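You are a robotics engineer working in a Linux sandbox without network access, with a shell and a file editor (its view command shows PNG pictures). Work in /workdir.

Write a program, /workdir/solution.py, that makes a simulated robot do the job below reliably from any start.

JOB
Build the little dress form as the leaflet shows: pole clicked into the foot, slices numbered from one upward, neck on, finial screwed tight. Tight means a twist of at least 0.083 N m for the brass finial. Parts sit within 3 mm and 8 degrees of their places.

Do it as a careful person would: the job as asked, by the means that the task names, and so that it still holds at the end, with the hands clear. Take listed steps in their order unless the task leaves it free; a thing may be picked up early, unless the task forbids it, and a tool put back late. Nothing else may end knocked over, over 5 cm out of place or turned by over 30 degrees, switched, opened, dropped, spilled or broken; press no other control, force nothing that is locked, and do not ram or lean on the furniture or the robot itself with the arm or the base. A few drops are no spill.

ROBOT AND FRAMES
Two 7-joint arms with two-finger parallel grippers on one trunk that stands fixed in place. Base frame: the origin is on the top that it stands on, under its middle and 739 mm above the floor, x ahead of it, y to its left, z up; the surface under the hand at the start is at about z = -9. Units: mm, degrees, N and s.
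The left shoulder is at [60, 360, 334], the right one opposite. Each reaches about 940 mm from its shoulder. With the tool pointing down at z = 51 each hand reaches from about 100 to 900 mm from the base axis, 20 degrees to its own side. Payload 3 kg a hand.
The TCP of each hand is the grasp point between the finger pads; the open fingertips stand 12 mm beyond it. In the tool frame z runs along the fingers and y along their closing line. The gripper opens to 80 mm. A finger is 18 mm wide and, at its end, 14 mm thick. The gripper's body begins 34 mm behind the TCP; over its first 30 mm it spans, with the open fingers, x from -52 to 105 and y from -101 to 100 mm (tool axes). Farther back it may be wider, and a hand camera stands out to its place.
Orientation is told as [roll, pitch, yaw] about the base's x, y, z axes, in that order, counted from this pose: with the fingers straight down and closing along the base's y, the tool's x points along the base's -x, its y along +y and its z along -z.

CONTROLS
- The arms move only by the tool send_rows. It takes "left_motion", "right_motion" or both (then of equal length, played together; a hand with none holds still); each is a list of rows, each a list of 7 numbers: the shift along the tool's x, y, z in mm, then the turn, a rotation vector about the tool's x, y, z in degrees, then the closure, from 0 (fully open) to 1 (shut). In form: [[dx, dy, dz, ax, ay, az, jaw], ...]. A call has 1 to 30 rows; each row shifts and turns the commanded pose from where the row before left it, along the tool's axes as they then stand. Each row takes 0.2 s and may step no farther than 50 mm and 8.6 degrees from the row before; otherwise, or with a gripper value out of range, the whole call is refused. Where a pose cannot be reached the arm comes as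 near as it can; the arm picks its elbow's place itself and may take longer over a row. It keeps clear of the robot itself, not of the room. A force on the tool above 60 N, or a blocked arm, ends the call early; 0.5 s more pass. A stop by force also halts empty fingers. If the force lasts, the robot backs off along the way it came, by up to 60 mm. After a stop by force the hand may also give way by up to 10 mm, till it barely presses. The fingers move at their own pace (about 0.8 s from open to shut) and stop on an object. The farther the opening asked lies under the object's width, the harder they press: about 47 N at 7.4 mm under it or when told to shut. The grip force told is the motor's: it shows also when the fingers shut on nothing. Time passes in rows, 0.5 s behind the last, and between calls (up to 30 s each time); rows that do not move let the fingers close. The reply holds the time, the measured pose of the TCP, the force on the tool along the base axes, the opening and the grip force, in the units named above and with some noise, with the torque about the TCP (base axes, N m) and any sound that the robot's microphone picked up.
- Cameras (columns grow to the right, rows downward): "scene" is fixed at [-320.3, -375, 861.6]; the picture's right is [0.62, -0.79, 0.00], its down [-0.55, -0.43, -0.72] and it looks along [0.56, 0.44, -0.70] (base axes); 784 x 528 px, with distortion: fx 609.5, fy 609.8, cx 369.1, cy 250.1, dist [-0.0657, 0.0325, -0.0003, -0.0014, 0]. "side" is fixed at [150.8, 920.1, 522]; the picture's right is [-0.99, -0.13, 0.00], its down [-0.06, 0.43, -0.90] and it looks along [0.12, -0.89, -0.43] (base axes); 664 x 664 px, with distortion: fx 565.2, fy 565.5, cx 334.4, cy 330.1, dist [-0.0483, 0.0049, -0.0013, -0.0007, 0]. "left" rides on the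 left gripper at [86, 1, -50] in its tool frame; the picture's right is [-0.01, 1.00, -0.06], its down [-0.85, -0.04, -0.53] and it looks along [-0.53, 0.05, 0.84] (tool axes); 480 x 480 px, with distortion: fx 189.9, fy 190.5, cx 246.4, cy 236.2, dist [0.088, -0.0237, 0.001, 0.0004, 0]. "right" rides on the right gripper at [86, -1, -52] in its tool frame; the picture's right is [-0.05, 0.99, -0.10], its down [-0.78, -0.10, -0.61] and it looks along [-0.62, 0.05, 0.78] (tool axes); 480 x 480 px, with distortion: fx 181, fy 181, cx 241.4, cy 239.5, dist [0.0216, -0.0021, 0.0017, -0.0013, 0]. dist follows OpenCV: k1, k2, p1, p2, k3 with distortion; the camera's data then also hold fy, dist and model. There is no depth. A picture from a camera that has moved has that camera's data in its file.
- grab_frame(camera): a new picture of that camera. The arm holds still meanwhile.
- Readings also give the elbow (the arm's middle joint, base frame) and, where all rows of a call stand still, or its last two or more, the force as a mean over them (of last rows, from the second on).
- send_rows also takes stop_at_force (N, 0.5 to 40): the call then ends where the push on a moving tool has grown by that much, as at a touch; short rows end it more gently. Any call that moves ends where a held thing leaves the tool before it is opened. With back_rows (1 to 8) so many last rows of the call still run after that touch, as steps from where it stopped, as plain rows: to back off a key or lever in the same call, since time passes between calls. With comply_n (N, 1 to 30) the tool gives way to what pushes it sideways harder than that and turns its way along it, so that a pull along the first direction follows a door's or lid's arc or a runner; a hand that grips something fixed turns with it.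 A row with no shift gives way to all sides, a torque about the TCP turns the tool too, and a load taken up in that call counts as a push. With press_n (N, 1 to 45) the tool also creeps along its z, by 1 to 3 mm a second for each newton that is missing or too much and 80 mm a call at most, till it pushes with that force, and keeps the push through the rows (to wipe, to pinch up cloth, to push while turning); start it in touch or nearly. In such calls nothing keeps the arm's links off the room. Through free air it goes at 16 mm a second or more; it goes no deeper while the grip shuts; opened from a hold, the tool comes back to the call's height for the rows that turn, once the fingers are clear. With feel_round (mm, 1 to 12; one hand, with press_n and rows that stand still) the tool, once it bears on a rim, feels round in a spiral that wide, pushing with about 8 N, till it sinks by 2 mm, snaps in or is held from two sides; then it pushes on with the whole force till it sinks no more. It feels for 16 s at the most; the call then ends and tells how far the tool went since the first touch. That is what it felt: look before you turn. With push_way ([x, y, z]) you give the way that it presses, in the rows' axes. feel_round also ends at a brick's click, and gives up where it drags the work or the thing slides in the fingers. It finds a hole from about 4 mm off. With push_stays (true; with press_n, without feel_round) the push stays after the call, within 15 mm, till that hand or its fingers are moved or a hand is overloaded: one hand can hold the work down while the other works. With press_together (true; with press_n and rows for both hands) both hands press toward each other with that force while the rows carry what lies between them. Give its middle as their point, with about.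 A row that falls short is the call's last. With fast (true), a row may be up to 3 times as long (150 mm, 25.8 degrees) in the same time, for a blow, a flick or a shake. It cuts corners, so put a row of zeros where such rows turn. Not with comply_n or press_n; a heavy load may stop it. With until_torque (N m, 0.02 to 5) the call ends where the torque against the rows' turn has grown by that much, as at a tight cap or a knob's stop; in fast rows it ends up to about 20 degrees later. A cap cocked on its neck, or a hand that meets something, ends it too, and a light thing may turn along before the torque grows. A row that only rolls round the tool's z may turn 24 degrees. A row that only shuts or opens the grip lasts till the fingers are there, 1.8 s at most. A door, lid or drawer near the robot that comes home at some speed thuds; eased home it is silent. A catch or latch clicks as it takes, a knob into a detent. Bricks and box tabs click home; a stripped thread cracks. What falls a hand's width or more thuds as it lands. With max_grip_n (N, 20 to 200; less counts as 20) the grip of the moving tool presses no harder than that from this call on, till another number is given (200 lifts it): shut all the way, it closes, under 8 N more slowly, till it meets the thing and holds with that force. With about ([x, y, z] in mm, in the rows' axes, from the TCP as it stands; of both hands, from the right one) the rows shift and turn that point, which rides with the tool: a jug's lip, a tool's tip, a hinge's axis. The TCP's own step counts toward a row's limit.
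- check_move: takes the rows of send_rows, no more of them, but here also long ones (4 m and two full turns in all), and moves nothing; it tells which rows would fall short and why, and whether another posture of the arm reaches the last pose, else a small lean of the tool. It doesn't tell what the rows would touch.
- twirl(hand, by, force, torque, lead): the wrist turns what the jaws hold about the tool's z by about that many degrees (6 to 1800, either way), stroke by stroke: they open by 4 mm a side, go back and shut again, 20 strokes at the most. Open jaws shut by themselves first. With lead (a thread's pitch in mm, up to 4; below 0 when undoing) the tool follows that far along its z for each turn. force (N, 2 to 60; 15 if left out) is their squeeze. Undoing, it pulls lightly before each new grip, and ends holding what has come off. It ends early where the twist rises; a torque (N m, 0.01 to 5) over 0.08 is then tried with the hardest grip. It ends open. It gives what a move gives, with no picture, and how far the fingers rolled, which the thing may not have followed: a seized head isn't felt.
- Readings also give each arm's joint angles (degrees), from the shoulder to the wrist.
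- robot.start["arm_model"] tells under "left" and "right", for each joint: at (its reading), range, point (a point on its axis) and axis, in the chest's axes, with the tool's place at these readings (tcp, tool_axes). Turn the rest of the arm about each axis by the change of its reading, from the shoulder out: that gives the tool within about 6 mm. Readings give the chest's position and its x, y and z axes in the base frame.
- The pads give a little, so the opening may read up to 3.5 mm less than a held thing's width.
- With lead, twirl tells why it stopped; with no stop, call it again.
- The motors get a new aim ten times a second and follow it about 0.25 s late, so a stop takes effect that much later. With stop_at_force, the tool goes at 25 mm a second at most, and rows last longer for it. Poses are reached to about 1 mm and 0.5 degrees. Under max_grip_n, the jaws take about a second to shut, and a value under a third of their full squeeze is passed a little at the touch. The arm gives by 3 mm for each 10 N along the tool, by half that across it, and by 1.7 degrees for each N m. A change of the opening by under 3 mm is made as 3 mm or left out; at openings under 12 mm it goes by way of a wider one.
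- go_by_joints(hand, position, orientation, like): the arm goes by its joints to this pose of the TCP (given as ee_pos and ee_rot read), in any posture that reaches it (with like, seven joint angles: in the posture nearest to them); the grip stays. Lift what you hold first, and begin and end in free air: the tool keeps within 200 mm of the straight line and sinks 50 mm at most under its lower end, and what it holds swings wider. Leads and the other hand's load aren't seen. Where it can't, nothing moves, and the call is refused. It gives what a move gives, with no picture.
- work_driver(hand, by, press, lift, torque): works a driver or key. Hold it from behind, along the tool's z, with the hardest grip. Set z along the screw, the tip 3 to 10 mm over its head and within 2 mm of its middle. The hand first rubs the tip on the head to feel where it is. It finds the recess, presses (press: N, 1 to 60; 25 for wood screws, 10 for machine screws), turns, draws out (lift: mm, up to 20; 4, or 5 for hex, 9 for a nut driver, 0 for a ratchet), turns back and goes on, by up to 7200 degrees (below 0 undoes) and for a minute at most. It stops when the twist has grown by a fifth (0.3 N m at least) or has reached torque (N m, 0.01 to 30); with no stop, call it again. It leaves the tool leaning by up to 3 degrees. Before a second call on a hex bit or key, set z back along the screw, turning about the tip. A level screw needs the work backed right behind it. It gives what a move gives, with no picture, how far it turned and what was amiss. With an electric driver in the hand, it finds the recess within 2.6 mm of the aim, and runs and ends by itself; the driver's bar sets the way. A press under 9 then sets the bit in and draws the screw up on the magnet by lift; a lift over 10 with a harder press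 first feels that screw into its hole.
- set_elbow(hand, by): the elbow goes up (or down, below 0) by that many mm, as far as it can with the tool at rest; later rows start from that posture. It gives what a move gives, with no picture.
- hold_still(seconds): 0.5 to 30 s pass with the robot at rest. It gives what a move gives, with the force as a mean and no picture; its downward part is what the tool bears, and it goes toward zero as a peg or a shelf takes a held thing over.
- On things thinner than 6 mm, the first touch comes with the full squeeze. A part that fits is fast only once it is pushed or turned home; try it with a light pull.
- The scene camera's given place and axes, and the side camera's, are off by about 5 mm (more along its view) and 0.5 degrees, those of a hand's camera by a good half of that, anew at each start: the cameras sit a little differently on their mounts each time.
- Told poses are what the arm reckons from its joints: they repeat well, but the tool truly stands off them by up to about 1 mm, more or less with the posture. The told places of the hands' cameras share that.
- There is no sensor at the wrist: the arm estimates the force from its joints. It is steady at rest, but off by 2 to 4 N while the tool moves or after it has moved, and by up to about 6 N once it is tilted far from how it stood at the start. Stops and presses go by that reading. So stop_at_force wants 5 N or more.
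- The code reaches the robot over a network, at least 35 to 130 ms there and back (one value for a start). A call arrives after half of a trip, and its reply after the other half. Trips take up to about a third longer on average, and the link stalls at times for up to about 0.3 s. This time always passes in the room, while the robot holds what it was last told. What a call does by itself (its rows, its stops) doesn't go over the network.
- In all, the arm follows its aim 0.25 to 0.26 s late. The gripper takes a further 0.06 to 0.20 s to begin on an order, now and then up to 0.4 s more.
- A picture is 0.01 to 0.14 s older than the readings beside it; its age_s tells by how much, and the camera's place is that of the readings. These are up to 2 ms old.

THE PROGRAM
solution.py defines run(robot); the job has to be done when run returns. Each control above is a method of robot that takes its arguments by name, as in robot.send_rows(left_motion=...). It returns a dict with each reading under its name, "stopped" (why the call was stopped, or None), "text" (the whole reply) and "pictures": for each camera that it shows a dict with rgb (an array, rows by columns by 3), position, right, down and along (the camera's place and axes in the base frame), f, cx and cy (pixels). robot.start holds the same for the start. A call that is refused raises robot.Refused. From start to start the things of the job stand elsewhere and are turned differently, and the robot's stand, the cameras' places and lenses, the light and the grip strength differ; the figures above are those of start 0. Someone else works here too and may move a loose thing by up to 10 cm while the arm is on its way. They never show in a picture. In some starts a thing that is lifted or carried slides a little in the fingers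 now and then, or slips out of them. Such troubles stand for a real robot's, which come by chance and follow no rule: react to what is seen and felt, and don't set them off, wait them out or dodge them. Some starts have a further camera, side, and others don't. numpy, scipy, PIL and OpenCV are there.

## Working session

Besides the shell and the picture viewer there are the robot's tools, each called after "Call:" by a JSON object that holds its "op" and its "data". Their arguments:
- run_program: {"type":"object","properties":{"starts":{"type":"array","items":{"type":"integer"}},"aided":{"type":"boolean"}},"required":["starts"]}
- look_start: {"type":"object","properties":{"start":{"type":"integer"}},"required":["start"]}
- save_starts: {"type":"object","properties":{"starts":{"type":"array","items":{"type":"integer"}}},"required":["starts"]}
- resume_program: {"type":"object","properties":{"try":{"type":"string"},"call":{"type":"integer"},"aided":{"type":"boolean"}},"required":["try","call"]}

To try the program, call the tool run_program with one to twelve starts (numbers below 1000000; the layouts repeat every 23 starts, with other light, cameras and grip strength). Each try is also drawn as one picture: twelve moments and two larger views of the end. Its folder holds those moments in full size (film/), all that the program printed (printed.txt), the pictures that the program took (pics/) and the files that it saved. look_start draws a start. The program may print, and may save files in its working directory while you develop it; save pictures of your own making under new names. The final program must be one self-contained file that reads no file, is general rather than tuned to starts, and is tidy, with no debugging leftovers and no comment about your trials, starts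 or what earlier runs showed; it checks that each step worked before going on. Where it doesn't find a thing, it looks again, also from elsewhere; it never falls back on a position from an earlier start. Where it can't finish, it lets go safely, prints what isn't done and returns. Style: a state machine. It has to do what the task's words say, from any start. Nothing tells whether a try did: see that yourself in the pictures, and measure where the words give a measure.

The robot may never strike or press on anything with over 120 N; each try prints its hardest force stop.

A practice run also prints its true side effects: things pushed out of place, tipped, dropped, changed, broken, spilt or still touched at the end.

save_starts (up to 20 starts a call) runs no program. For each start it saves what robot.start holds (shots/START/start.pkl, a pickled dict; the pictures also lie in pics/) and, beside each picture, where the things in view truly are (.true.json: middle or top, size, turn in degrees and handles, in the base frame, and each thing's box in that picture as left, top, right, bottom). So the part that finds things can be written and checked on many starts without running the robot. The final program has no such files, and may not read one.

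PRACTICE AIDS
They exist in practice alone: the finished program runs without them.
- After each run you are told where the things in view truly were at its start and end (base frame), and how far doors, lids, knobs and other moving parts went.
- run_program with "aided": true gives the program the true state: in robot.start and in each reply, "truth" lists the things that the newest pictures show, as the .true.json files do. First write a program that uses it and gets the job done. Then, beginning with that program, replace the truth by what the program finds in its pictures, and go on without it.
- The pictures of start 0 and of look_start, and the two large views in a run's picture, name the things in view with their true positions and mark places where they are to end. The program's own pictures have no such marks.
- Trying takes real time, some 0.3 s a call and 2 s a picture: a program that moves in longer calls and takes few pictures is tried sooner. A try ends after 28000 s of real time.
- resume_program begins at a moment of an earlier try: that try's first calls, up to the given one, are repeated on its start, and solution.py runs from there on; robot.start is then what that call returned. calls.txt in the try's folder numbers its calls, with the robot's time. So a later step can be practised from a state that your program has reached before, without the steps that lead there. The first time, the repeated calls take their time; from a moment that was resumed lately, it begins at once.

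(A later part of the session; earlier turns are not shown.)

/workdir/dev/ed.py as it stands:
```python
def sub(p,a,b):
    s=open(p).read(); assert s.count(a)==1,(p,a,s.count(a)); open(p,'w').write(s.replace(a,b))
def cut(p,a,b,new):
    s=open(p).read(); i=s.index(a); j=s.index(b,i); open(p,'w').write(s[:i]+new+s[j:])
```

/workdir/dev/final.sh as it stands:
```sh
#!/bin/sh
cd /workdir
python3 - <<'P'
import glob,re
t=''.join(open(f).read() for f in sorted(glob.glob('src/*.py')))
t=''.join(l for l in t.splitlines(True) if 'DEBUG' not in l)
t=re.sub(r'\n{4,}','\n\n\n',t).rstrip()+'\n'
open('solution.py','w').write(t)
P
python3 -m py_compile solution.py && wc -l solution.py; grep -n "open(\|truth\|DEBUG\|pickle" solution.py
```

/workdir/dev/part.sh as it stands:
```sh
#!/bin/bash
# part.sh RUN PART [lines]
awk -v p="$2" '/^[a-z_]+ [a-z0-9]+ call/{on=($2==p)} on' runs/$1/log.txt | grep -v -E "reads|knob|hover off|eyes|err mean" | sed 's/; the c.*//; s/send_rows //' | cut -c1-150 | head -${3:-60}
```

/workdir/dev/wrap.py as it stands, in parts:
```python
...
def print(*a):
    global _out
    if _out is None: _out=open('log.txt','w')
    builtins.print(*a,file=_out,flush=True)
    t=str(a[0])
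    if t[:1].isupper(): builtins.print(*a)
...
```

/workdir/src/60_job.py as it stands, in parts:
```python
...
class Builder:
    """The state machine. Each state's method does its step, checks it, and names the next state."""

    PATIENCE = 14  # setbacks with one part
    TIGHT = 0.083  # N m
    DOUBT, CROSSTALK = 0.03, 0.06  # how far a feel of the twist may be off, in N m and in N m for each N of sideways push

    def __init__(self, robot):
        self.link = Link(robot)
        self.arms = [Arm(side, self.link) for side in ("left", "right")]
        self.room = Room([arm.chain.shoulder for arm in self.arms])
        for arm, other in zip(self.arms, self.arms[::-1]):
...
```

```bash
cd /workdir && dev/final.sh && cp solution.py dev/keep/final_066.py && python3 - <<'E'
import ast,re,collections
src=open('/workdir/solution.py').read(); tree=ast.parse(src)
words=collections.Counter(re.findall(r'[A-Za-z_]\w*',src))
defs=[n.name for n in ast.walk(tree) if isinstance(n,(ast.FunctionDef,ast.ClassDef))]
defs+=[t.id for n in ast.walk(tree) if isinstance(n,ast.Assign) for x in n.targets for t in ast.walk(x) if isinstance(t,ast.Name)]
defs+=[a.asname or a.name for n in tree.body if isinstance(n,(ast.Import,ast.ImportFrom)) for a in n.names]
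print('used once:',sorted({d for d in defs if words[d]<2}))
for f in ast.walk(tree):
    if isinstance(f,ast.FunctionDef):
        loads={n.id for n in ast.walk(f) if isinstance(n,ast.Name) and isinstance(n.ctx,ast.Load)}
        st={n.id for n in ast.walk(f) if isinstance(n,ast.Name) and isinstance(n.ctx,ast.Store)}|{a.arg for a in f.args.args}
        u=st-loads-{'_','self'}
        if u: print(f.name,u)
print('longest line',max(map(len,src.splitlines())))
print([l for l in src.splitlines() if 'print(' in l])
print([l.strip() for l in src.splitlines() if re.search(r'(#|""").*\b(start \d|trial|earlier|run \d|practice)',l)])
E
```

```text
2019 solution.py
```

```bash
cd /workdir && cp solution.py dev/keep/final_066.py; python3 - <<'E'
import ast,re,collections
src=open('/workdir/solution.py').read(); tree=ast.parse(src)
words=collections.Counter(re.findall(r'[A-Za-z_]\w*',src))
defs=[n.name for n in ast.walk(tree) if isinstance(n,(ast.FunctionDef,ast.ClassDef))]
defs+=[t.id for n in ast.walk(tree) if isinstance(n,ast.Assign) for x in n.targets for t in ast.walk(x) if isinstance(t,ast.Name)]
defs+=[a.asname or a.name for n in tree.body if isinstance(n,(ast.Import,ast.ImportFrom)) for a in n.names]
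print('used once:',sorted({d for d in defs if words[d]<2}))
for f in ast.walk(tree):
    if isinstance(f,ast.FunctionDef):
        loads={n.id for n in ast.walk(f) if isinstance(n,ast.Name) and isinstance(n.ctx,ast.Load)}
        st={n.id for n in ast.walk(f) if isinstance(n,ast.Name) and isinstance(n.ctx,ast.Store)}|{a.arg for a in f.args.args}
        u=st-loads-{'_','self'}
        if u: print(f.name,u)
print('longest line',max(map(len,src.splitlines())))
print([l for l in src.splitlines() if 'print(' in l])
print([l.strip() for l in src.splitlines() if re.search(r'(#|""").*\b(start \d|trial|earlier|run \d|practice)',l)])
E
dev/part.sh 064_start1109 8 120 | grep -v "   slice\|guess\|   load\|recognise" | cut -c1-125 | head -60; dev/part.sh 064_start1117 1 30 | grep mounted
```

```text
used once: ['__len__', 'fetch', 'inspect', 'leave', 'line_up', 'recover', 'regrip', 'screw', 'survey', 'tighten']
__init__ {'layer'}
link_balls {'out'}
longest line 130
['                print(f"{state.name}: {trouble}")', '        print("Not done: " + ", ".join(map(title, left)) if left else "The dress form is built.")', '            print(f"The finial has taken a twist of at least {sorted(self.twists[-4:])[-2]:.2f} N m.")']
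[]
fetch 8 call 247 pic 56 t 416.8
   held right [ 10.69  23.98 -22.71] [ 28.4 -10.4 -95. ] w 33.6 tool [ 445.2 -301.    78.6] [14.  26.2 31.9]
line_up 8 call 260 pic 58 t 435.8
   held right [ 10.69  23.98 -22.71] [ 28.4 -10.4 -95. ] w 33.6 tool [ 445.2 -301.    78.6] [14.  26.2 31.9]
set_down 8 call 260 pic 58 t 435.8
   ! 261 go_by_joints ['stopped (right hand): the held thing left the tool
SET_DOWN: the right arm was stopped on its way: stopped (right hand): the held thing left the tool
recover 8 call 261 pic 58 t 447.6
survey 8 call 264 pic 58 t 452.5
fetch 8 call 287 pic 68 t 492.1
   ! 293 ['stopped in row 4 (left hand): the force on the tool changed by as much as was asked
   ! 296 ['stopped in row 4 (left hand): the held thing left the tool
   held left [ 12.53 -23.41 -23.96] [-27.4 -10.4  95.7] w 24.0 tool [ 361.4 -278.5   52.5] [-14.   26.4 -13.3]
FETCH: slice 8 did not come up
recover 8 call 296 pic 69 t 537.8
fetch 8 call 300 pic 70 t 542.2
   ! 308 ['stopped in row 3 (left hand): the held thing left the tool
   held left [ -1.55  -0.23 -16.97] [ -0.   -0.2 179.9] w 34.6 tool [ 366.8 -306.5   35.4] [ -0.1  -0.8 -86.7]
FETCH: slice 8 did not come up
recover 8 call 308 pic 71 t 554.8
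fetch 8 call 312 pic 72 t 559.0
   held left [  9.79 -23.48 -23.89] [ 24.2  10.9 -85.6] w 33.6 tool [ 355.9 -340.    79.3] [-13.   22.2 178.7]
line_up 8 call 323 pic 74 t 575.1
   held left [  9.79 -23.48 -23.89] [ 24.2  10.9 -85.6] w 33.6 tool [ 355.9 -340.    79.3] [-13.   22.2 178.7]
set_down 8 call 323 pic 74 t 575.1
fetch 8 call 331 pic 75 t 593.4
   ! 342 ['stopped in row 4 (right hand): the held thing left the tool
   held right [21.03 -0.36 -9.14] [-0.  -0.2 -0.2] w 36.0 tool [ 384.  -336.9   39.2] [-0.1 -0.4 81.5]
FETCH: slice 8 did not come up
recover 8 call 342 pic 76 t 612.8
fetch 8 call 346 pic 77 t 617.0
   held right [  9.65  24.71 -22.7 ] [-27.5   8.5  86.3] w 33.4 tool [ 395.2 -351.    78.2] [13.9 26.  -4.4]
line_up 8 call 357 pic 79 t 632.7
   held right [  9.65  24.71 -22.7 ] [-27.5   8.5  86.3] w 33.4 tool [ 395.2 -351.    78.2] [13.9 26.  -4.4]
set_down 8 call 357 pic 79 t 632.7
   ! 361 ['stopped in row 4 (right hand): the force on the tool changed by as much as was asked; the ']
fetch 8 call 365 pic 80 t 653.4
   held right [18.31  0.68 -2.79] [  0.4 -18.5  -0.5] w 44.6 tool [ 327.3 -316.6   67. ] [-0.1 17.3 80.1]
line_up 8 call 376 pic 82 t 668.8
   form 0.73 tip 0.79 [-0.16  0.26  0.1 ]
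   held right [18.22  0.71 -2.79] [  0.3 -18.4  -0.5] w 44.6 tool [324.2  14.1 221. ] [ -0.3  18.4 176.7]
lower 8 call 380 pic 83 t 677.9
   ! 382 ['stopped in row 7 (right hand): the force on the tool changed by as much as was asked; the ']
   lowered 11.7 [0. 0.] off [0.11 0.24]
   lowered 24.8 [0. 0.] off [-0.19  0.09]
inspect 8 call 385 pic 83 t 684.1
   mounted 8 0.74 [-0.15 -0.08 -0.16]
   mounted 1 0.98 [-0.7   0.17  3.07]
```

```bash
cd /workdir && grep -n -A22 "def link_balls" src/40_kinematics.py
```

```text
51:    def link_balls(self):
52-        """Balls that cover each link at the rest posture, from the shoulder to the wrist."""
53-        shoulder, _, upper, elbow, wrist, _, _ = self.points
54-        up, across, along, hinge, ahead, inward, out = self.axes * self.sense
55-        neck = self.tool[:3, 3] - 207 * self.tool[:3, 2]
56-        return [
57-            balls((row_of(shoulder - 190 * up, shoulder - 90 * up, 3), 60),
58-                  (row_of(shoulder - 72 * across, shoulder + 72 * across, 5), 57)),
59-            balls((row_of(shoulder + 70 * along, upper - 110 * along, 4), 60)),
60-            balls((upper - 65 * along, 58), (row_of(elbow - 55 * hinge, elbow + 55 * hinge, 3), 57)),
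61-            balls((row_of(wrist - 330 * ahead, wrist - 280 * ahead, 2), 58)),
62-            balls((row_of(wrist - 230 * ahead, wrist - 185 * ahead + 15 * inward, 2), 56),
63-                  (row_of(wrist - 140 * ahead + 50 * inward, wrist - 45 * ahead + 85 * inward, 4), 42),
64-                  (row_of(wrist + 35 * inward, wrist + 75 * inward, 2), 56)),
65-            balls((row_of(wrist, neck, 3), 53), (neck - 35 * self.tool[:3, 2], 50))]
66-
67-    def links(self, q):
68-        """How each link has moved from the rest posture."""
69-        T, out = np.eye(4), []
70-        for point, axis, turn in zip(self.points, self.axes, np.radians(q - self.rest).T):
71-            step = np.tile(np.eye(4), (len(q), 1, 1))
72-            step[:, :3, :3] = Rotation.from_rotvec(turn[:, None] * axis).as_matrix()
73-            step[:, :3, 3] = point - step[:, :3, :3] @ point
```

```bash
cd /workdir && python3 - <<'E'
exec(open('dev/ed.py').read())
sub('src/40_kinematics.py','ahead, inward, out = self.axes','ahead, inward, _ = self.axes')
sub('src/60_job.py','PATIENCE = 14','PATIENCE = 18')
E
dev/final.sh; cp solution.py dev/keep/final_066.py; md5sum solution.py
```

```text
2019 solution.py
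4d8b3b7137d36e3e47e06edad1244431  solution.py
```

Call:
{"op": "run_program", "data": {"starts": [1120,1121,1122,1123,1124,1125,1126,1127,1128,1129,1130,1131]}}

```text
start 1120: the program ran to its end; ended at 705 s after 437 calls; force stops 0; side effects: none; picture: runs/066_start1120/film.png
truly, at the start (base frame, mm): iron foot middle [319.0, -82.0, 26.0], turned -96.0 degrees; number one slice middle [409.0, -375.0, 7.0], turned -40.0 degrees; number two slice middle [263.0, 154.0, 7.0], turned -37.0 degrees; number three slice middle [438.0, -11.0, 7.0], turned 113.0 degrees; number four slice middle [228.0, 221.0, 7.0], turned 18.0 degrees; number five slice middle [436.0, 121.0, 7.0], turned -78.0 degrees; number six slice middle [207.0, -143.0, 7.0], turned 48.0 degrees; number seven slice middle [314.0, -207.0, 7.0], turned 106.0 degrees; number eight slice middle [291.0, -425.0, 5.0], turned 48.0 degrees; wooden neck middle [479.0, 163.0, 8.0], turned 50.0 degrees; flat pole middle [389.0, -196.0, 86.0], turned 82.0 degrees; brass finial middle [389.0, 266.0, 8.0], turned 177.0 degrees; leaflet middle [589.0, -78.0, 126.0], turned -96.0 degrees; orange t-shirt middle [354.0, 449.0, 24.0], its own corners (two of the hem, then the upper outer ends) [[364.0, 414.0, 0.0], [370.0, 441.0, -5.0], [445.0, 498.0, -5.0], [250.0, 432.0, -5.0]], the middle of its top edge [341.0, 495.0, -5.0], 21% lying open
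truly, at the end (base frame, mm): iron foot middle [319.0, -82.0, 26.0], turned -97.0 degrees; number one slice middle [318.0, -82.0, 61.0], turned -97.0 degrees; number two slice middle [319.0, -82.0, 75.0], turned -98.0 degrees; number three slice middle [318.0, -82.0, 90.0], turned 83.0 degrees; number four slice middle [318.0, -82.0, 105.0], turned 83.0 degrees; number five slice middle [318.0, -82.0, 120.0], turned -97.0 degrees; number six slice middle [318.0, -82.0, 135.0], turned 83.0 degrees; number seven slice middle [318.0, -82.0, 150.0], turned -97.0 degrees; number eight slice middle [318.0, -82.0, 164.0], turned 82.0 degrees; wooden neck middle [319.0, -82.0, 180.0], turned 83.0 degrees; flat pole middle [319.0, -82.0, 116.0], turned -97.0 degrees; brass finial middle [319.0, -82.0, 204.0], turned -81.0 degrees
FETCH: the pole did not come up
The finial has taken a twist of at least 0.31 N m.
The dress form is built.

start 1121: the program ran to its end; ended at 671 s after 417 calls; force stops 0; side effects: none; picture: runs/066_start1121/film.png
truly, at the start (base frame, mm): iron foot middle [326.0, -11.0, 26.0], turned -72.0 degrees; number one slice middle [274.0, 137.0, 6.0], turned 65.0 degrees; number two slice middle [222.0, 318.0, 4.0], turned -175.0 degrees; number three slice middle [202.0, -54.0, 6.0], turned 64.0 degrees; number four slice middle [194.0, 210.0, 6.0], turned -132.0 degrees; number five slice middle [424.0, -58.0, 6.0], turned -166.0 degrees; number six slice middle [260.0, -207.0, 6.0], turned 17.0 degrees; number seven slice middle [411.0, 153.0, 6.0], turned 33.0 degrees; number eight slice middle [401.0, -250.0, 6.0], turned 159.0 degrees; wooden neck middle [430.0, 284.0, 7.0], turned -71.0 degrees; flat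 pole middle [422.0, -119.0, 86.0], turned 92.0 degrees; brass finial middle [176.0, 135.0, 11.0], turned -49.0 degrees; leaflet middle [593.0, -18.0, 125.0], turned -88.0 degrees; blue work board middle [328.0, -19.0, 7.0], turned -88.0 degrees
truly, at the end (base frame, mm): iron foot middle [326.0, -11.0, 26.0], turned -80.0 degrees; number one slice middle [326.0, -10.0, 61.0], turned 102.0 degrees; number two slice middle [327.0, -10.0, 76.0], turned 100.0 degrees; number three slice middle [327.0, -11.0, 91.0], turned 97.0 degrees; number four slice middle [326.0, -11.0, 106.0], turned 99.0 degrees; number five slice middle [326.0, -11.0, 121.0], turned 97.0 degrees; number six slice middle [326.0, -11.0, 136.0], turned 98.0 degrees; number seven slice middle [327.0, -11.0, 151.0], turned -81.0 degrees; number eight slice middle [326.0, -11.0, 166.0], turned 99.0 degrees; wooden neck middle [326.0, -11.0, 182.0], turned -83.0 degrees; flat pole middle [326.0, -11.0, 117.0], turned 99.0 degrees; brass finial middle [326.0, -11.0, 207.0], turned 102.0 degrees
INSPECT: the neck is not to be seen in its place
The finial has taken a twist of at least 0.16 N m.
The dress form is built.

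start 1122: the program ran to its end; ended at 503 s after 328 calls; force stops 0; side effects: none; picture: runs/066_start1122/film.png
truly, at the start (base frame, mm): iron foot middle [331.0, 14.0, 31.0], turned -114.0 degrees; number one slice middle [284.0, -158.0, 10.0], turned -104.0 degrees; number two slice middle [257.0, 183.0, 10.0], turned 86.0 degrees; number three slice middle [104.0, -51.0, 4.0], turned -142.0 degrees; number four slice middle [507.0, 298.0, 10.0], turned 65.0 degrees; number five slice middle [432.0, -34.0, 10.0], turned 3.0 degrees; number six slice middle [439.0, 70.0, 10.0], turned 109.0 degrees; number seven slice middle [203.0, -320.0, 10.0], turned -89.0 degrees; number eight slice middle [371.0, -257.0, 10.0], turned -55.0 degrees; wooden neck middle [390.0, 321.0, 11.0], turned 98.0 degrees; flat pole middle [397.0, -125.0, 94.0], turned 76.0 degrees; brass finial middle [306.0, 331.0, 17.0], turned 9.0 degrees; leaflet middle [595.0, -76.0, 129.0], turned -105.0 degrees; blue work board middle [332.0, 3.0, 11.0], turned -104.0 degrees; orange t-shirt middle [426.0, 516.0, 27.0], its own corners (two of the hem, then the upper outer ends) [[430.0, 480.0, 3.0], [440.0, 505.0, -3.0], [522.0, 552.0, -3.0], [320.0, 513.0, -3.0]], the middle of its top edge [418.0, 563.0, -2.0], 21% lying open
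truly, at the end (base frame, mm): iron foot middle [331.0, 14.0, 31.0], turned -114.0 degrees; number one slice middle [331.0, 14.0, 67.0], turned -111.0 degrees; number two slice middle [331.0, 14.0, 83.0], turned 66.0 degrees; number three slice middle [331.0, 14.0, 99.0], turned -114.0 degrees; number four slice middle [332.0, 14.0, 115.0], turned 68.0 degrees; number five slice middle [331.0, 14.0, 130.0], turned 63.0 degrees; number six slice middle [332.0, 14.0, 146.0], turned 62.0 degrees; number seven slice middle [178.0, -347.0, 7.0], turned -147.0 degrees; number eight slice middle [371.0, -257.0, 10.0], turned -55.0 degrees; wooden neck middle [390.0, 321.0, 11.0], turned 98.0 degrees; flat pole middle [331.0, 14.0, 126.0], turned 66.0 degrees; brass finial middle [306.0, 331.0, 17.0], turned 9.0 degrees
FETCH: the fingers met something on the way to slice 1
FETCH: slice 7 did not come up
FETCH: slice 7 did not come up
FETCH: the fingers met something on the way to slice 7
FETCH: the fingers met something on the way to slice 7
FETCH: no hand can get at slice 7
FETCH: the fingers met something on the way to slice 7
FETCH: no hand can get at slice 7
FETCH: no hand can get at slice 7
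FETCH: no hand can get at slice 7
FETCH: no hand can get at slice 7
FETCH: no hand can get at slice 7
FETCH: no hand can get at slice 7
FETCH: the fingers met something on the way to slice 7
FETCH: no hand can get at slice 7
FETCH: no hand can get at slice 7
FETCH: no hand can get at slice 7
FETCH: no hand can get at slice 7
FETCH: no hand can get at slice 7
FETCH: no hand can get at slice 7
Not done: slice 7, slice 8, the neck, the finial

start 1123: the program ran to its end; ended at 665 s after 408 calls; force stops 0; side effects: none; picture: runs/066_start1123/film.png
truly, at the start (base frame, mm): iron foot middle [298.0, -140.0, 31.0], turned -113.0 degrees; number one slice middle [431.0, -440.0, 10.0], turned -10.0 degrees; number two slice middle [358.0, 3.0, 10.0], turned 115.0 degrees; number three slice middle [137.0, -158.0, 5.0], turned 89.0 degrees; number four slice middle [450.0, -61.0, 10.0], turned 11.0 degrees; number five slice middle [220.0, 98.0, 10.0], turned -72.0 degrees; number six slice middle [207.0, -40.0, 10.0], turned -25.0 degrees; number seven slice middle [356.0, -344.0, 10.0], turned 76.0 degrees; number eight slice middle [272.0, -494.0, 10.0], turned 177.0 degrees; wooden neck middle [259.0, 140.0, 11.0], turned 29.0 degrees; flat pole middle [415.0, -270.0, 94.0], turned 86.0 degrees; brass finial middle [386.0, 181.0, 17.0], turned 45.0 degrees; leaflet middle [594.0, -174.0, 129.0], turned -94.0 degrees; orange t-shirt middle [335.0, 367.0, 27.0], its own corners (two of the hem, then the upper outer ends) [[346.0, 332.0, 3.0], [351.0, 358.0, -2.0], [424.0, 418.0, -2.0], [232.0, 346.0, -2.0]], the middle of its top edge [320.0, 412.0, -2.0], 21% lying open; blue work board middle [330.0, -155.0, 12.0], turned -94.0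 degrees
truly, at the end (base frame, mm): iron foot middle [299.0, -140.0, 31.0], turned -128.0 degrees; number one slice middle [300.0, -141.0, 68.0], turned 51.0 degrees; number two slice middle [299.0, -140.0, 83.0], turned 51.0 degrees; number three slice middle [299.0, -140.0, 99.0], turned 51.0 degrees; number four slice middle [299.0, -140.0, 115.0], turned 52.0 degrees; number five slice middle [299.0, -140.0, 130.0], turned -128.0 degrees; number six slice middle [299.0, -140.0, 146.0], turned 52.0 degrees; number seven slice middle [299.0, -141.0, 162.0], turned -128.0 degrees; number eight slice middle [299.0, -141.0, 178.0], turned 51.0 degrees; wooden neck middle [300.0, -140.0, 194.0], turned 52.0 degrees; flat pole middle [299.0, -140.0, 126.0], turned -128.0 degrees; brass finial middle [299.0, -140.0, 220.0], turned 71.0 degrees; leaflet middle [594.0, -174.0, 129.0], turned -94.0 degrees; orange t-shirt middle [335.0, 367.0, 27.0], its own corners (two of the hem, then the upper outer ends) [[346.0, 332.0, 3.0], [351.0, 358.0, -2.0], [424.0, 418.0, -2.0], [232.0, 346.0, -2.0]], the middle of its top edge [320.0, 412.0, -2.0], 21% lying open
INSPECT: the neck is not to be seen in its place
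The finial has taken a twist of at least 0.27 N m.
The dress form is built.

start 1124: the program ran to its end; ended at 680 s after 408 calls; force stops 0; side effects: none; picture: runs/066_start1124/film.png
truly, at the start (base frame, mm): iron foot middle [387.0, 41.0, 28.0], turned -42.0 degrees; number one slice middle [246.0, -117.0, 9.0], turned -137.0 degrees; number two slice middle [483.0, 352.0, 7.0], turned 75.0 degrees; number three slice middle [105.0, 4.0, 3.0], turned 65.0 degrees; number four slice middle [344.0, 361.0, 8.0], turned 29.0 degrees; number five slice middle [331.0, -133.0, 9.0], turned -138.0 degrees; number six slice middle [460.0, 163.0, 9.0], turned -137.0 degrees; number seven slice middle [355.0, 161.0, 9.0], turned 90.0 degrees; number eight slice middle [231.0, -220.0, 9.0], turned 175.0 degrees; wooden neck middle [290.0, 156.0, 10.0], turned 120.0 degrees; flat pole middle [418.0, -92.0, 89.0], turned 82.0 degrees; brass finial middle [406.0, 293.0, 15.0], turned 173.0 degrees; leaflet middle [619.0, 56.0, 128.0], turned -100.0 degrees; blue work board middle [344.0, 24.0, 10.0], turned -98.0 degrees; orange t-shirt middle [386.0, 544.0, 26.0], its own corners (two of the hem, then the upper outer ends) [[395.0, 508.0, 2.0], [402.0, 535.0, -3.0], [478.0, 589.0, -4.0], [282.0, 531.0, -3.0]], the middle of its top edge [374.0, 590.0, -3.0], 21% lying open
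truly, at the end (base frame, mm): iron foot middle [388.0, 41.0, 28.0], turned -43.0 degrees; number one slice middle [388.0, 40.0, 63.0], turned 137.0 degrees; number two slice middle [389.0, 41.0, 79.0], turned -43.0 degrees; number three slice middle [388.0, 41.0, 94.0], turned -44.0 degrees; number four slice middle [388.0, 40.0, 109.0], turned -43.0 degrees; number five slice middle [388.0, 40.0, 124.0], turned 137.0 degrees; number six slice middle [388.0, 41.0, 139.0], turned 137.0 degrees; number seven slice middle [388.0, 41.0, 154.0], turned 138.0 degrees; number eight slice middle [388.0, 40.0, 169.0], turned 138.0 degrees; wooden neck middle [388.0, 41.0, 185.0], turned 137.0 degrees; flat pole middle [388.0, 41.0, 119.0], turned 137.0 degrees; brass finial middle [388.0, 41.0, 209.0], turned 168.0 degrees
FETCH: the fingers missed slice 3
The finial has taken a twist of at least 0.26 N m.
The dress form is built.

start 1125: the program ran to its end; ended at 707 s after 432 calls; force stops 0; side effects: none; picture: runs/066_start1125/film.png
truly, at the start (base frame, mm): iron foot middle [371.0, -68.0, 26.0], turned 104.0 degrees; number one slice middle [334.0, 67.0, 6.0], turned 55.0 degrees; number two slice middle [307.0, -381.0, 6.0], turned -5.0 degrees; number three slice middle [197.0, -57.0, 5.0], turned 55.0 degrees; number four slice middle [271.0, 243.0, 6.0], turned -95.0 degrees; number five slice middle [450.0, 61.0, 6.0], turned -16.0 degrees; number six slice middle [370.0, -219.0, 6.0], turned 64.0 degrees; number seven slice middle [245.0, 91.0, 6.0], turned -84.0 degrees; number eight slice middle [503.0, -396.0, 6.0], turned -173.0 degrees; wooden neck middle [225.0, 175.0, 7.0], turned -157.0 degrees; flat pole middle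 [447.0, -177.0, 90.0], turned 91.0 degrees; brass finial middle [394.0, 246.0, 12.0], turned -33.0 degrees; leaflet middle [622.0, -44.0, 124.0], turned -85.0 degrees; blue work board middle [348.0, -73.0, 7.0], turned -87.0 degrees
truly, at the end (base frame, mm): iron foot middle [371.0, -67.0, 26.0], turned 98.0 degrees; number one slice middle [370.0, -67.0, 63.0], turned -82.0 degrees; number two slice middle [371.0, -67.0, 79.0], turned -82.0 degrees; number three slice middle [371.0, -67.0, 95.0], turned 100.0 degrees; number four slice middle [371.0, -67.0, 110.0], turned -79.0 degrees; number five slice middle [371.0, -67.0, 126.0], turned -83.0 degrees; number six slice middle [370.0, -67.0, 142.0], turned 98.0 degrees; number seven slice middle [371.0, -67.0, 158.0], turned -82.0 degrees; number eight slice middle [370.0, -67.0, 174.0], turned -82.0 degrees; wooden neck middle [371.0, -67.0, 191.0], turned 97.0 degrees; flat pole middle [371.0, -67.0, 122.0], turned 98.0 degrees; brass finial middle [371.0, -67.0, 216.0], turned -31.0 degrees
FETCH: slice 4 is not where it was
The finial has taken a twist of at least 0.14 N m.
The dress form is built.

start 1126: the program ran to its end; ended at 701 s after 413 calls; force stops 0; side effects: none; picture: runs/066_start1126/film.png
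truly, at the start (base frame, mm): iron foot middle [375.0, -2.0, 33.0], turned -86.0 degrees; number one slice middle [454.0, 357.0, 12.0], turned 122.0 degrees; number two slice middle [399.0, 137.0, 13.0], turned -116.0 degrees; number three slice middle [223.0, -100.0, 11.0], turned 100.0 degrees; number four slice middle [454.0, 84.0, 13.0], turned -149.0 degrees; number five slice middle [261.0, 314.0, 13.0], turned -98.0 degrees; number six slice middle [389.0, -318.0, 13.0], turned -179.0 degrees; number seven slice middle [351.0, -165.0, 13.0], turned -86.0 degrees; number eight slice middle [477.0, -262.0, 13.0], turned 33.0 degrees; wooden neck middle [376.0, 326.0, 14.0], turned -150.0 degrees; flat pole middle [465.0, -93.0, 95.0], turned 91.0 degrees; brass finial middle [338.0, 293.0, 20.0], turned -156.0 degrees; leaflet middle [641.0, 81.0, 132.0], turned -91.0 degrees; blue work board middle [371.0, 10.0, 14.0], turned -89.0 degrees
truly, at the end (base frame, mm): iron foot middle [375.0, -2.0, 33.0], turned -94.0 degrees; number one slice middle [374.0, -1.0, 69.0], turned 86.0 degrees; number two slice middle [374.0, -1.0, 84.0], turned -94.0 degrees; number three slice middle [374.0, -2.0, 99.0], turned -94.0 degrees; number four slice middle [375.0, -2.0, 114.0], turned -94.0 degrees; number five slice middle [375.0, -1.0, 130.0], turned 85.0 degrees; number six slice middle [375.0, -2.0, 145.0], turned -92.0 degrees; number seven slice middle [375.0, -1.0, 160.0], turned -94.0 degrees; number eight slice middle [375.0, -1.0, 176.0], turned 86.0 degrees; wooden neck middle [375.0, -2.0, 192.0], turned -96.0 degrees; flat pole middle [375.0, -2.0, 126.0], turned 86.0 degrees; brass finial middle [375.0, -2.0, 217.0], turned -9.0 degrees
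The finial has taken a twist of at least 0.15 N m.
The dress form is built.

start 1127: the program ran to its end; ended at 861 s after 520 calls; force stops 0; side effects: none; picture: runs/066_start1127/film.png
truly, at the start (base frame, mm): iron foot middle [291.0, -13.0, 24.0], turned -95.0 degrees; number one slice middle [263.0, -360.0, 2.0], turned 82.0 degrees; number two slice middle [271.0, -119.0, 5.0], turned -117.0 degrees; number three slice middle [125.0, 56.0, -1.0], turned 97.0 degrees; number four slice middle [334.0, 298.0, 5.0], turned -1.0 degrees; number five slice middle [387.0, 18.0, 5.0], turned -6.0 degrees; number six slice middle [376.0, 141.0, 5.0], turned 179.0 degrees; number seven slice middle [219.0, 293.0, 5.0], turned -166.0 degrees; number eight slice middle [153.0, -220.0, 5.0], turned 77.0 degrees; wooden neck middle [485.0, 309.0, 3.0], turned -7.0 degrees; flat pole middle [359.0, -116.0, 84.0], turned 79.0 degrees; brass finial middle [440.0, 288.0, 11.0], turned -16.0 degrees; leaflet middle [557.0, -68.0, 124.0], turned -102.0 degrees; orange t-shirt middle [359.0, 520.0, 22.0], its own corners (two of the hem, then the upper outer ends) [[366.0, 484.0, -2.0], [374.0, 510.0, -7.0], [453.0, 560.0, -8.0], [254.0, 512.0, -7.0]], the middle of its top edge [349.0, 566.0, -7.0], 21% lying open
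truly, at the end (base frame, mm): iron foot middle [291.0, -13.0, 24.0], turned -96.0 degrees; number one slice middle [291.0, -13.0, 59.0], turned 84.0 degrees; number two slice middle [291.0, -13.0, 74.0], turned -96.0 degrees; number three slice middle [291.0, -12.0, 89.0], turned -97.0 degrees; number four slice middle [290.0, -12.0, 103.0], turned -96.0 degrees; number five slice middle [291.0, -12.0, 118.0], turned 84.0 degrees; number six slice middle [291.0, -13.0, 133.0], turned -97.0 degrees; number seven slice middle [290.0, -13.0, 148.0], turned 83.0 degrees; number eight slice middle [291.0, -13.0, 163.0], turned 83.0 degrees; wooden neck middle [290.0, -13.0, 179.0], turned -97.0 degrees; flat pole middle [291.0, -13.0, 114.0], turned 83.0 degrees; brass finial middle [291.0, -13.0, 203.0], turned -157.0 degrees
INSPECT: slice 1 is not to be seen in its place
FETCH: slice 3 did not come up
INSPECT: the neck is not to be seen in its place
The finial has taken a twist of at least 0.17 N m.
The dress form is built.

start 1128: the program ran to its end; ended at 723 s after 427 calls; force stops 0; side effects: none; picture: runs/066_start1128/film.png
truly, at the start (base frame, mm): iron foot middle [322.0, -90.0, 33.0], turned 19.0 degrees; number one slice middle [373.0, -373.0, 12.0], turned 34.0 degrees; number two slice middle [281.0, 117.0, 12.0], turned -58.0 degrees; number three slice middle [201.0, -127.0, 10.0], turned -173.0 degrees; number four slice middle [504.0, 198.0, 11.0], turned -157.0 degrees; number five slice middle [451.0, -2.0, 12.0], turned -89.0 degrees; number six slice middle [377.0, -226.0, 12.0], turned -91.0 degrees; number seven slice middle [419.0, 97.0, 12.0], turned -74.0 degrees; number eight slice middle [486.0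, -329.0, 12.0], turned 93.0 degrees; wooden neck middle [422.0, 211.0, 13.0], turned 35.0 degrees; flat pole middle [464.0, -181.0, 97.0], turned -87.0 degrees; brass finial middle [206.0, 213.0, 19.0], turned 128.0 degrees; leaflet middle [627.0, -161.0, 131.0], turned -87.0 degrees; blue work board middle [364.0, -78.0, 14.0], turned -87.0 degrees
truly, at the end (base frame, mm): iron foot middle [322.0, -90.0, 33.0], turned 17.0 degrees; number one slice middle [322.0, -90.0, 70.0], turned 17.0 degrees; number two slice middle [322.0, -90.0, 85.0], turned -162.0 degrees; number three slice middle [323.0, -90.0, 101.0], turned -162.0 degrees; number four slice middle [323.0, -90.0, 117.0], turned -162.0 degrees; number five slice middle [323.0, -89.0, 133.0], turned -165.0 degrees; number six slice middle [323.0, -90.0, 148.0], turned 16.0 degrees; number seven slice middle [322.0, -90.0, 164.0], turned -162.0 degrees; number eight slice middle [323.0, -89.0, 180.0], turned -163.0 degrees; wooden neck middle [323.0, -90.0, 197.0], turned 17.0 degrees; flat pole middle [322.0, -90.0, 128.0], turned 17.0 degrees; brass finial middle [322.0, -90.0, 223.0], turned -154.0 degrees; leaflet middle [627.0, -161.0, 131.0], turned -87.0 degrees
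INSPECT: the neck is not to be seen in its place
The finial has taken a twist of at least 0.42 N m.
The dress form is built.

start 1129: the program ran to its end; ended at 796 s after 476 calls; force stops 0; side effects: none; picture: runs/066_start1129/film.png
truly, at the start (base frame, mm): iron foot middle [395.0, -51.0, 26.0], turned -1.0 degrees; number one slice middle [218.0, -55.0, 7.0], turned 89.0 degrees; number two slice middle [348.0, -250.0, 7.0], turned 47.0 degrees; number three slice middle [245.0, 48.0, 7.0], turned -88.0 degrees; number four slice middle [372.0, 233.0, 7.0], turned -45.0 degrees; number five slice middle [445.0, 140.0, 7.0], turned -41.0 degrees; number six slice middle [365.0, 68.0, 7.0], turned 138.0 degrees; number seven slice middle [219.0, -235.0, 7.0], turned -5.0 degrees; number eight slice middle [337.0, -414.0, 4.0], turned -107.0 degrees; wooden neck middle [439.0, 258.0, 8.0], turned 28.0 degrees; flat pole middle [423.0, -167.0, 86.0], turned -88.0 degrees; brass finial middle [479.0, 221.0, 13.0], turned 104.0 degrees; leaflet middle [615.0, -129.0, 126.0], turned -98.0 degrees; orange t-shirt middle [359.0, 439.0, 24.0], its own corners (two of the hem, then the upper outer ends) [[370.0, 404.0, 0.0], [375.0, 431.0, -5.0], [448.0, 491.0, -5.0], [256.0, 418.0, -5.0]], the middle of its top edge [344.0, 484.0, -5.0], 21% lying open; blue work board middle [340.0, -60.0, 8.0], turned -93.0 degrees
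truly, at the end (base frame, mm): iron foot middle [395.0, -51.0, 26.0], turned -92.0 degrees; number one slice middle [395.0, -51.0, 61.0], turned -91.0 degrees; number two slice middle [396.0, -51.0, 75.0], turned -92.0 degrees; number three slice middle [395.0, -51.0, 90.0], turned 88.0 degrees; number four slice middle [395.0, -51.0, 105.0], turned -92.0 degrees; number five slice middle [395.0, -51.0, 120.0], turned -92.0 degrees; number six slice middle [395.0, -51.0, 135.0], turned 90.0 degrees; number seven slice middle [395.0, -51.0, 149.0], turned -92.0 degrees; number eight slice middle [395.0, -51.0, 164.0], turned -91.0 degrees; wooden neck middle [395.0, -51.0, 180.0], turned -92.0 degrees; flat pole middle [395.0, -51.0, 116.0], turned -92.0 degrees; brass finial middle [395.0, -51.0, 204.0], turned 9.0 degrees
FETCH: the finial is not where it was
REGRIP: the fingers missed the finial
The finial has taken a twist of at least 0.09 N m.
The dress form is built.

start 1130: the program ran to its end; ended at 769 s after 435 calls; force stops 0; side effects: none; picture: runs/066_start1130/film.png
truly, at the start (base frame, mm): iron foot middle [368.0, 106.0, 29.0], turned -148.0 degrees; number one slice middle [420.0, 274.0, 8.0], turned -173.0 degrees; number two slice middle [305.0, 246.0, 8.0], turned -92.0 degrees; number three slice middle [209.0, -16.0, 7.0], turned -115.0 degrees; number four slice middle [206.0, 315.0, 8.0], turned -132.0 degrees; number five slice middle [393.0, -37.0, 8.0], turned 150.0 degrees; number six slice middle [319.0, -217.0, 8.0], turned 128.0 degrees; number seven slice middle [204.0, 395.0, 8.0], turned 7.0 degrees; number eight slice middle [524.0, -177.0, 8.0], turned -11.0 degrees; wooden neck middle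 [392.0, 414.0, 9.0], turned 175.0 degrees; flat pole middle [458.0, -2.0, 93.0], turned -87.0 degrees; brass finial middle [246.0, 247.0, 15.0], turned -127.0 degrees; leaflet middle [612.0, 177.0, 126.0], turned -83.0 degrees; orange t-shirt middle [262.0, 611.0, 24.0], its own corners (two of the hem, then the upper outer ends) [[279.0, 578.0, 0.0], [280.0, 605.0, -5.0], [340.0, 677.0, -5.0], [164.0, 572.0, -5.0]], the middle of its top edge [239.0, 652.0, -4.0], 21% lying open; blue work board middle [352.0, 96.0, 9.0], turned -84.0 degrees
truly, at the end (base frame, mm): iron foot middle [368.0, 106.0, 29.0], turned -148.0 degrees; number one slice middle [368.0, 106.0, 66.0], turned -148.0 degrees; number two slice middle [367.0, 106.0, 81.0], turned -148.0 degrees; number three slice middle [368.0, 106.0, 97.0], turned -148.0 degrees; number four slice middle [368.0, 106.0, 113.0], turned -148.0 degrees; number five slice middle [368.0, 106.0, 129.0], turned -148.0 degrees; number six slice middle [368.0, 106.0, 145.0], turned -148.0 degrees; number seven slice middle [367.0, 106.0, 161.0], turned 32.0 degrees; number eight slice middle [368.0, 106.0, 177.0], turned 31.0 degrees; wooden neck middle [368.0, 106.0, 194.0], turned -148.0 degrees; flat pole middle [368.0, 106.0, 125.0], turned -148.0 degrees; brass finial middle [368.0, 106.0, 219.0], turned -177.0 degrees; leaflet middle [612.0, 177.0, 126.0], turned -83.0 degrees
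FETCH: slice 3 is not where it was
INSPECT: slice 4 is not to be seen in its place
The finial has taken a twist of at least 0.28 N m.
The dress form is built.

start 1131: the program ran to its end; ended at 884 s after 547 calls; force stops 0; side effects: none; picture: runs/066_start1131/film.png
truly, at the start (base frame, mm): iron foot middle [334.0, 4.0, 29.0], turned -179.0 degrees; number one slice middle [432.0, -175.0, 9.0], turned -126.0 degrees; number two slice middle [226.0, 159.0, 8.0], turned -115.0 degrees; number three slice middle [453.0, -27.0, 9.0], turned 0.0 degrees; number four slice middle [370.0, 208.0, 9.0], turned -149.0 degrees; number five slice middle [472.0, 140.0, 9.0], turned 155.0 degrees; number six slice middle [244.0, -215.0, 9.0], turned 46.0 degrees; number seven slice middle [261.0, -89.0, 9.0], turned 80.0 degrees; number eight slice middle [415.0, -340.0, 9.0], turned 48.0 degrees; wooden neck middle [290.0, 296.0, 10.0], turned 41.0 degrees; flat pole middle [445.0, -113.0, 89.0], turned 85.0 degrees; brass finial middle [247.0, 325.0, 14.0], turned -128.0 degrees; leaflet middle [638.0, -47.0, 129.0], turned -94.0 degrees; blue work board middle [364.0, -4.0, 11.0], turned -95.0 degrees; orange t-shirt middle [374.0, 519.0, 27.0], its own corners (two of the hem, then the upper outer ends) [[384.0, 483.0, 3.0], [390.0, 510.0, -2.0], [463.0, 569.0, -3.0], [270.0, 499.0, -2.0]], the middle of its top edge [359.0, 563.0, -2.0], 21% lying open
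truly, at the end (base frame, mm): iron foot middle [334.0, 4.0, 29.0], turned 170.0 degrees; number one slice middle [334.0, 4.0, 63.0], turned 169.0 degrees; number two slice middle [334.0, 3.0, 78.0], turned 169.0 degrees; number three slice middle [334.0, 3.0, 93.0], turned -10.0 degrees; number four slice middle [334.0, 4.0, 108.0], turned 173.0 degrees; number five slice middle [334.0, 3.0, 123.0], turned 169.0 degrees; number six slice middle [334.0, 3.0, 137.0], turned -10.0 degrees; number seven slice middle [334.0, 3.0, 152.0], turned -11.0 degrees; number eight slice middle [334.0, 3.0, 167.0], turned 170.0 degrees; wooden neck middle [334.0, 4.0, 183.0], turned -10.0 degrees; flat pole middle [334.0, 4.0, 119.0], turned 170.0 degrees; brass finial middle [334.0, 4.0, 207.0], turned 81.0 degrees
INSPECT: the pole is not to be seen in its place
LOWER: slice 1 did not go onto the form
LOWER: slice 1 did not go onto the form
FETCH: the fingers missed slice 5
The finial has taken a twist of at least 0.14 N m.
The dress form is built.
```

```bash
cd /workdir && md5sum solution.py dev/keep/final_066.py && wc -l solution.py src/*.py && ls runs | tail -20
```

```text
4d8b3b7137d36e3e47e06edad1244431  solution.py
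4d8b3b7137d36e3e47e06edad1244431  dev/keep/final_066.py
  2019 solution.py
    16 src/00_head.py
   205 src/10_geometry.py
    90 src/20_shapes.py
   227 src/30_views.py
   463 src/35_finding.py
   123 src/40_kinematics.py
   341 src/50_room.py
   228 src/55_grips.py
   340 src/60_job.py
  4052 total
064_start1111
064_start1112
064_start1113
064_start1114
064_start1115
064_start1117
064_start1119
065_start1112
066_start1120
066_start1121
066_start1122
066_start1123
066_start1124
066_start1125
066_start1126
066_start1127
066_start1128
066_start1129
066_start1130
066_start1131
```

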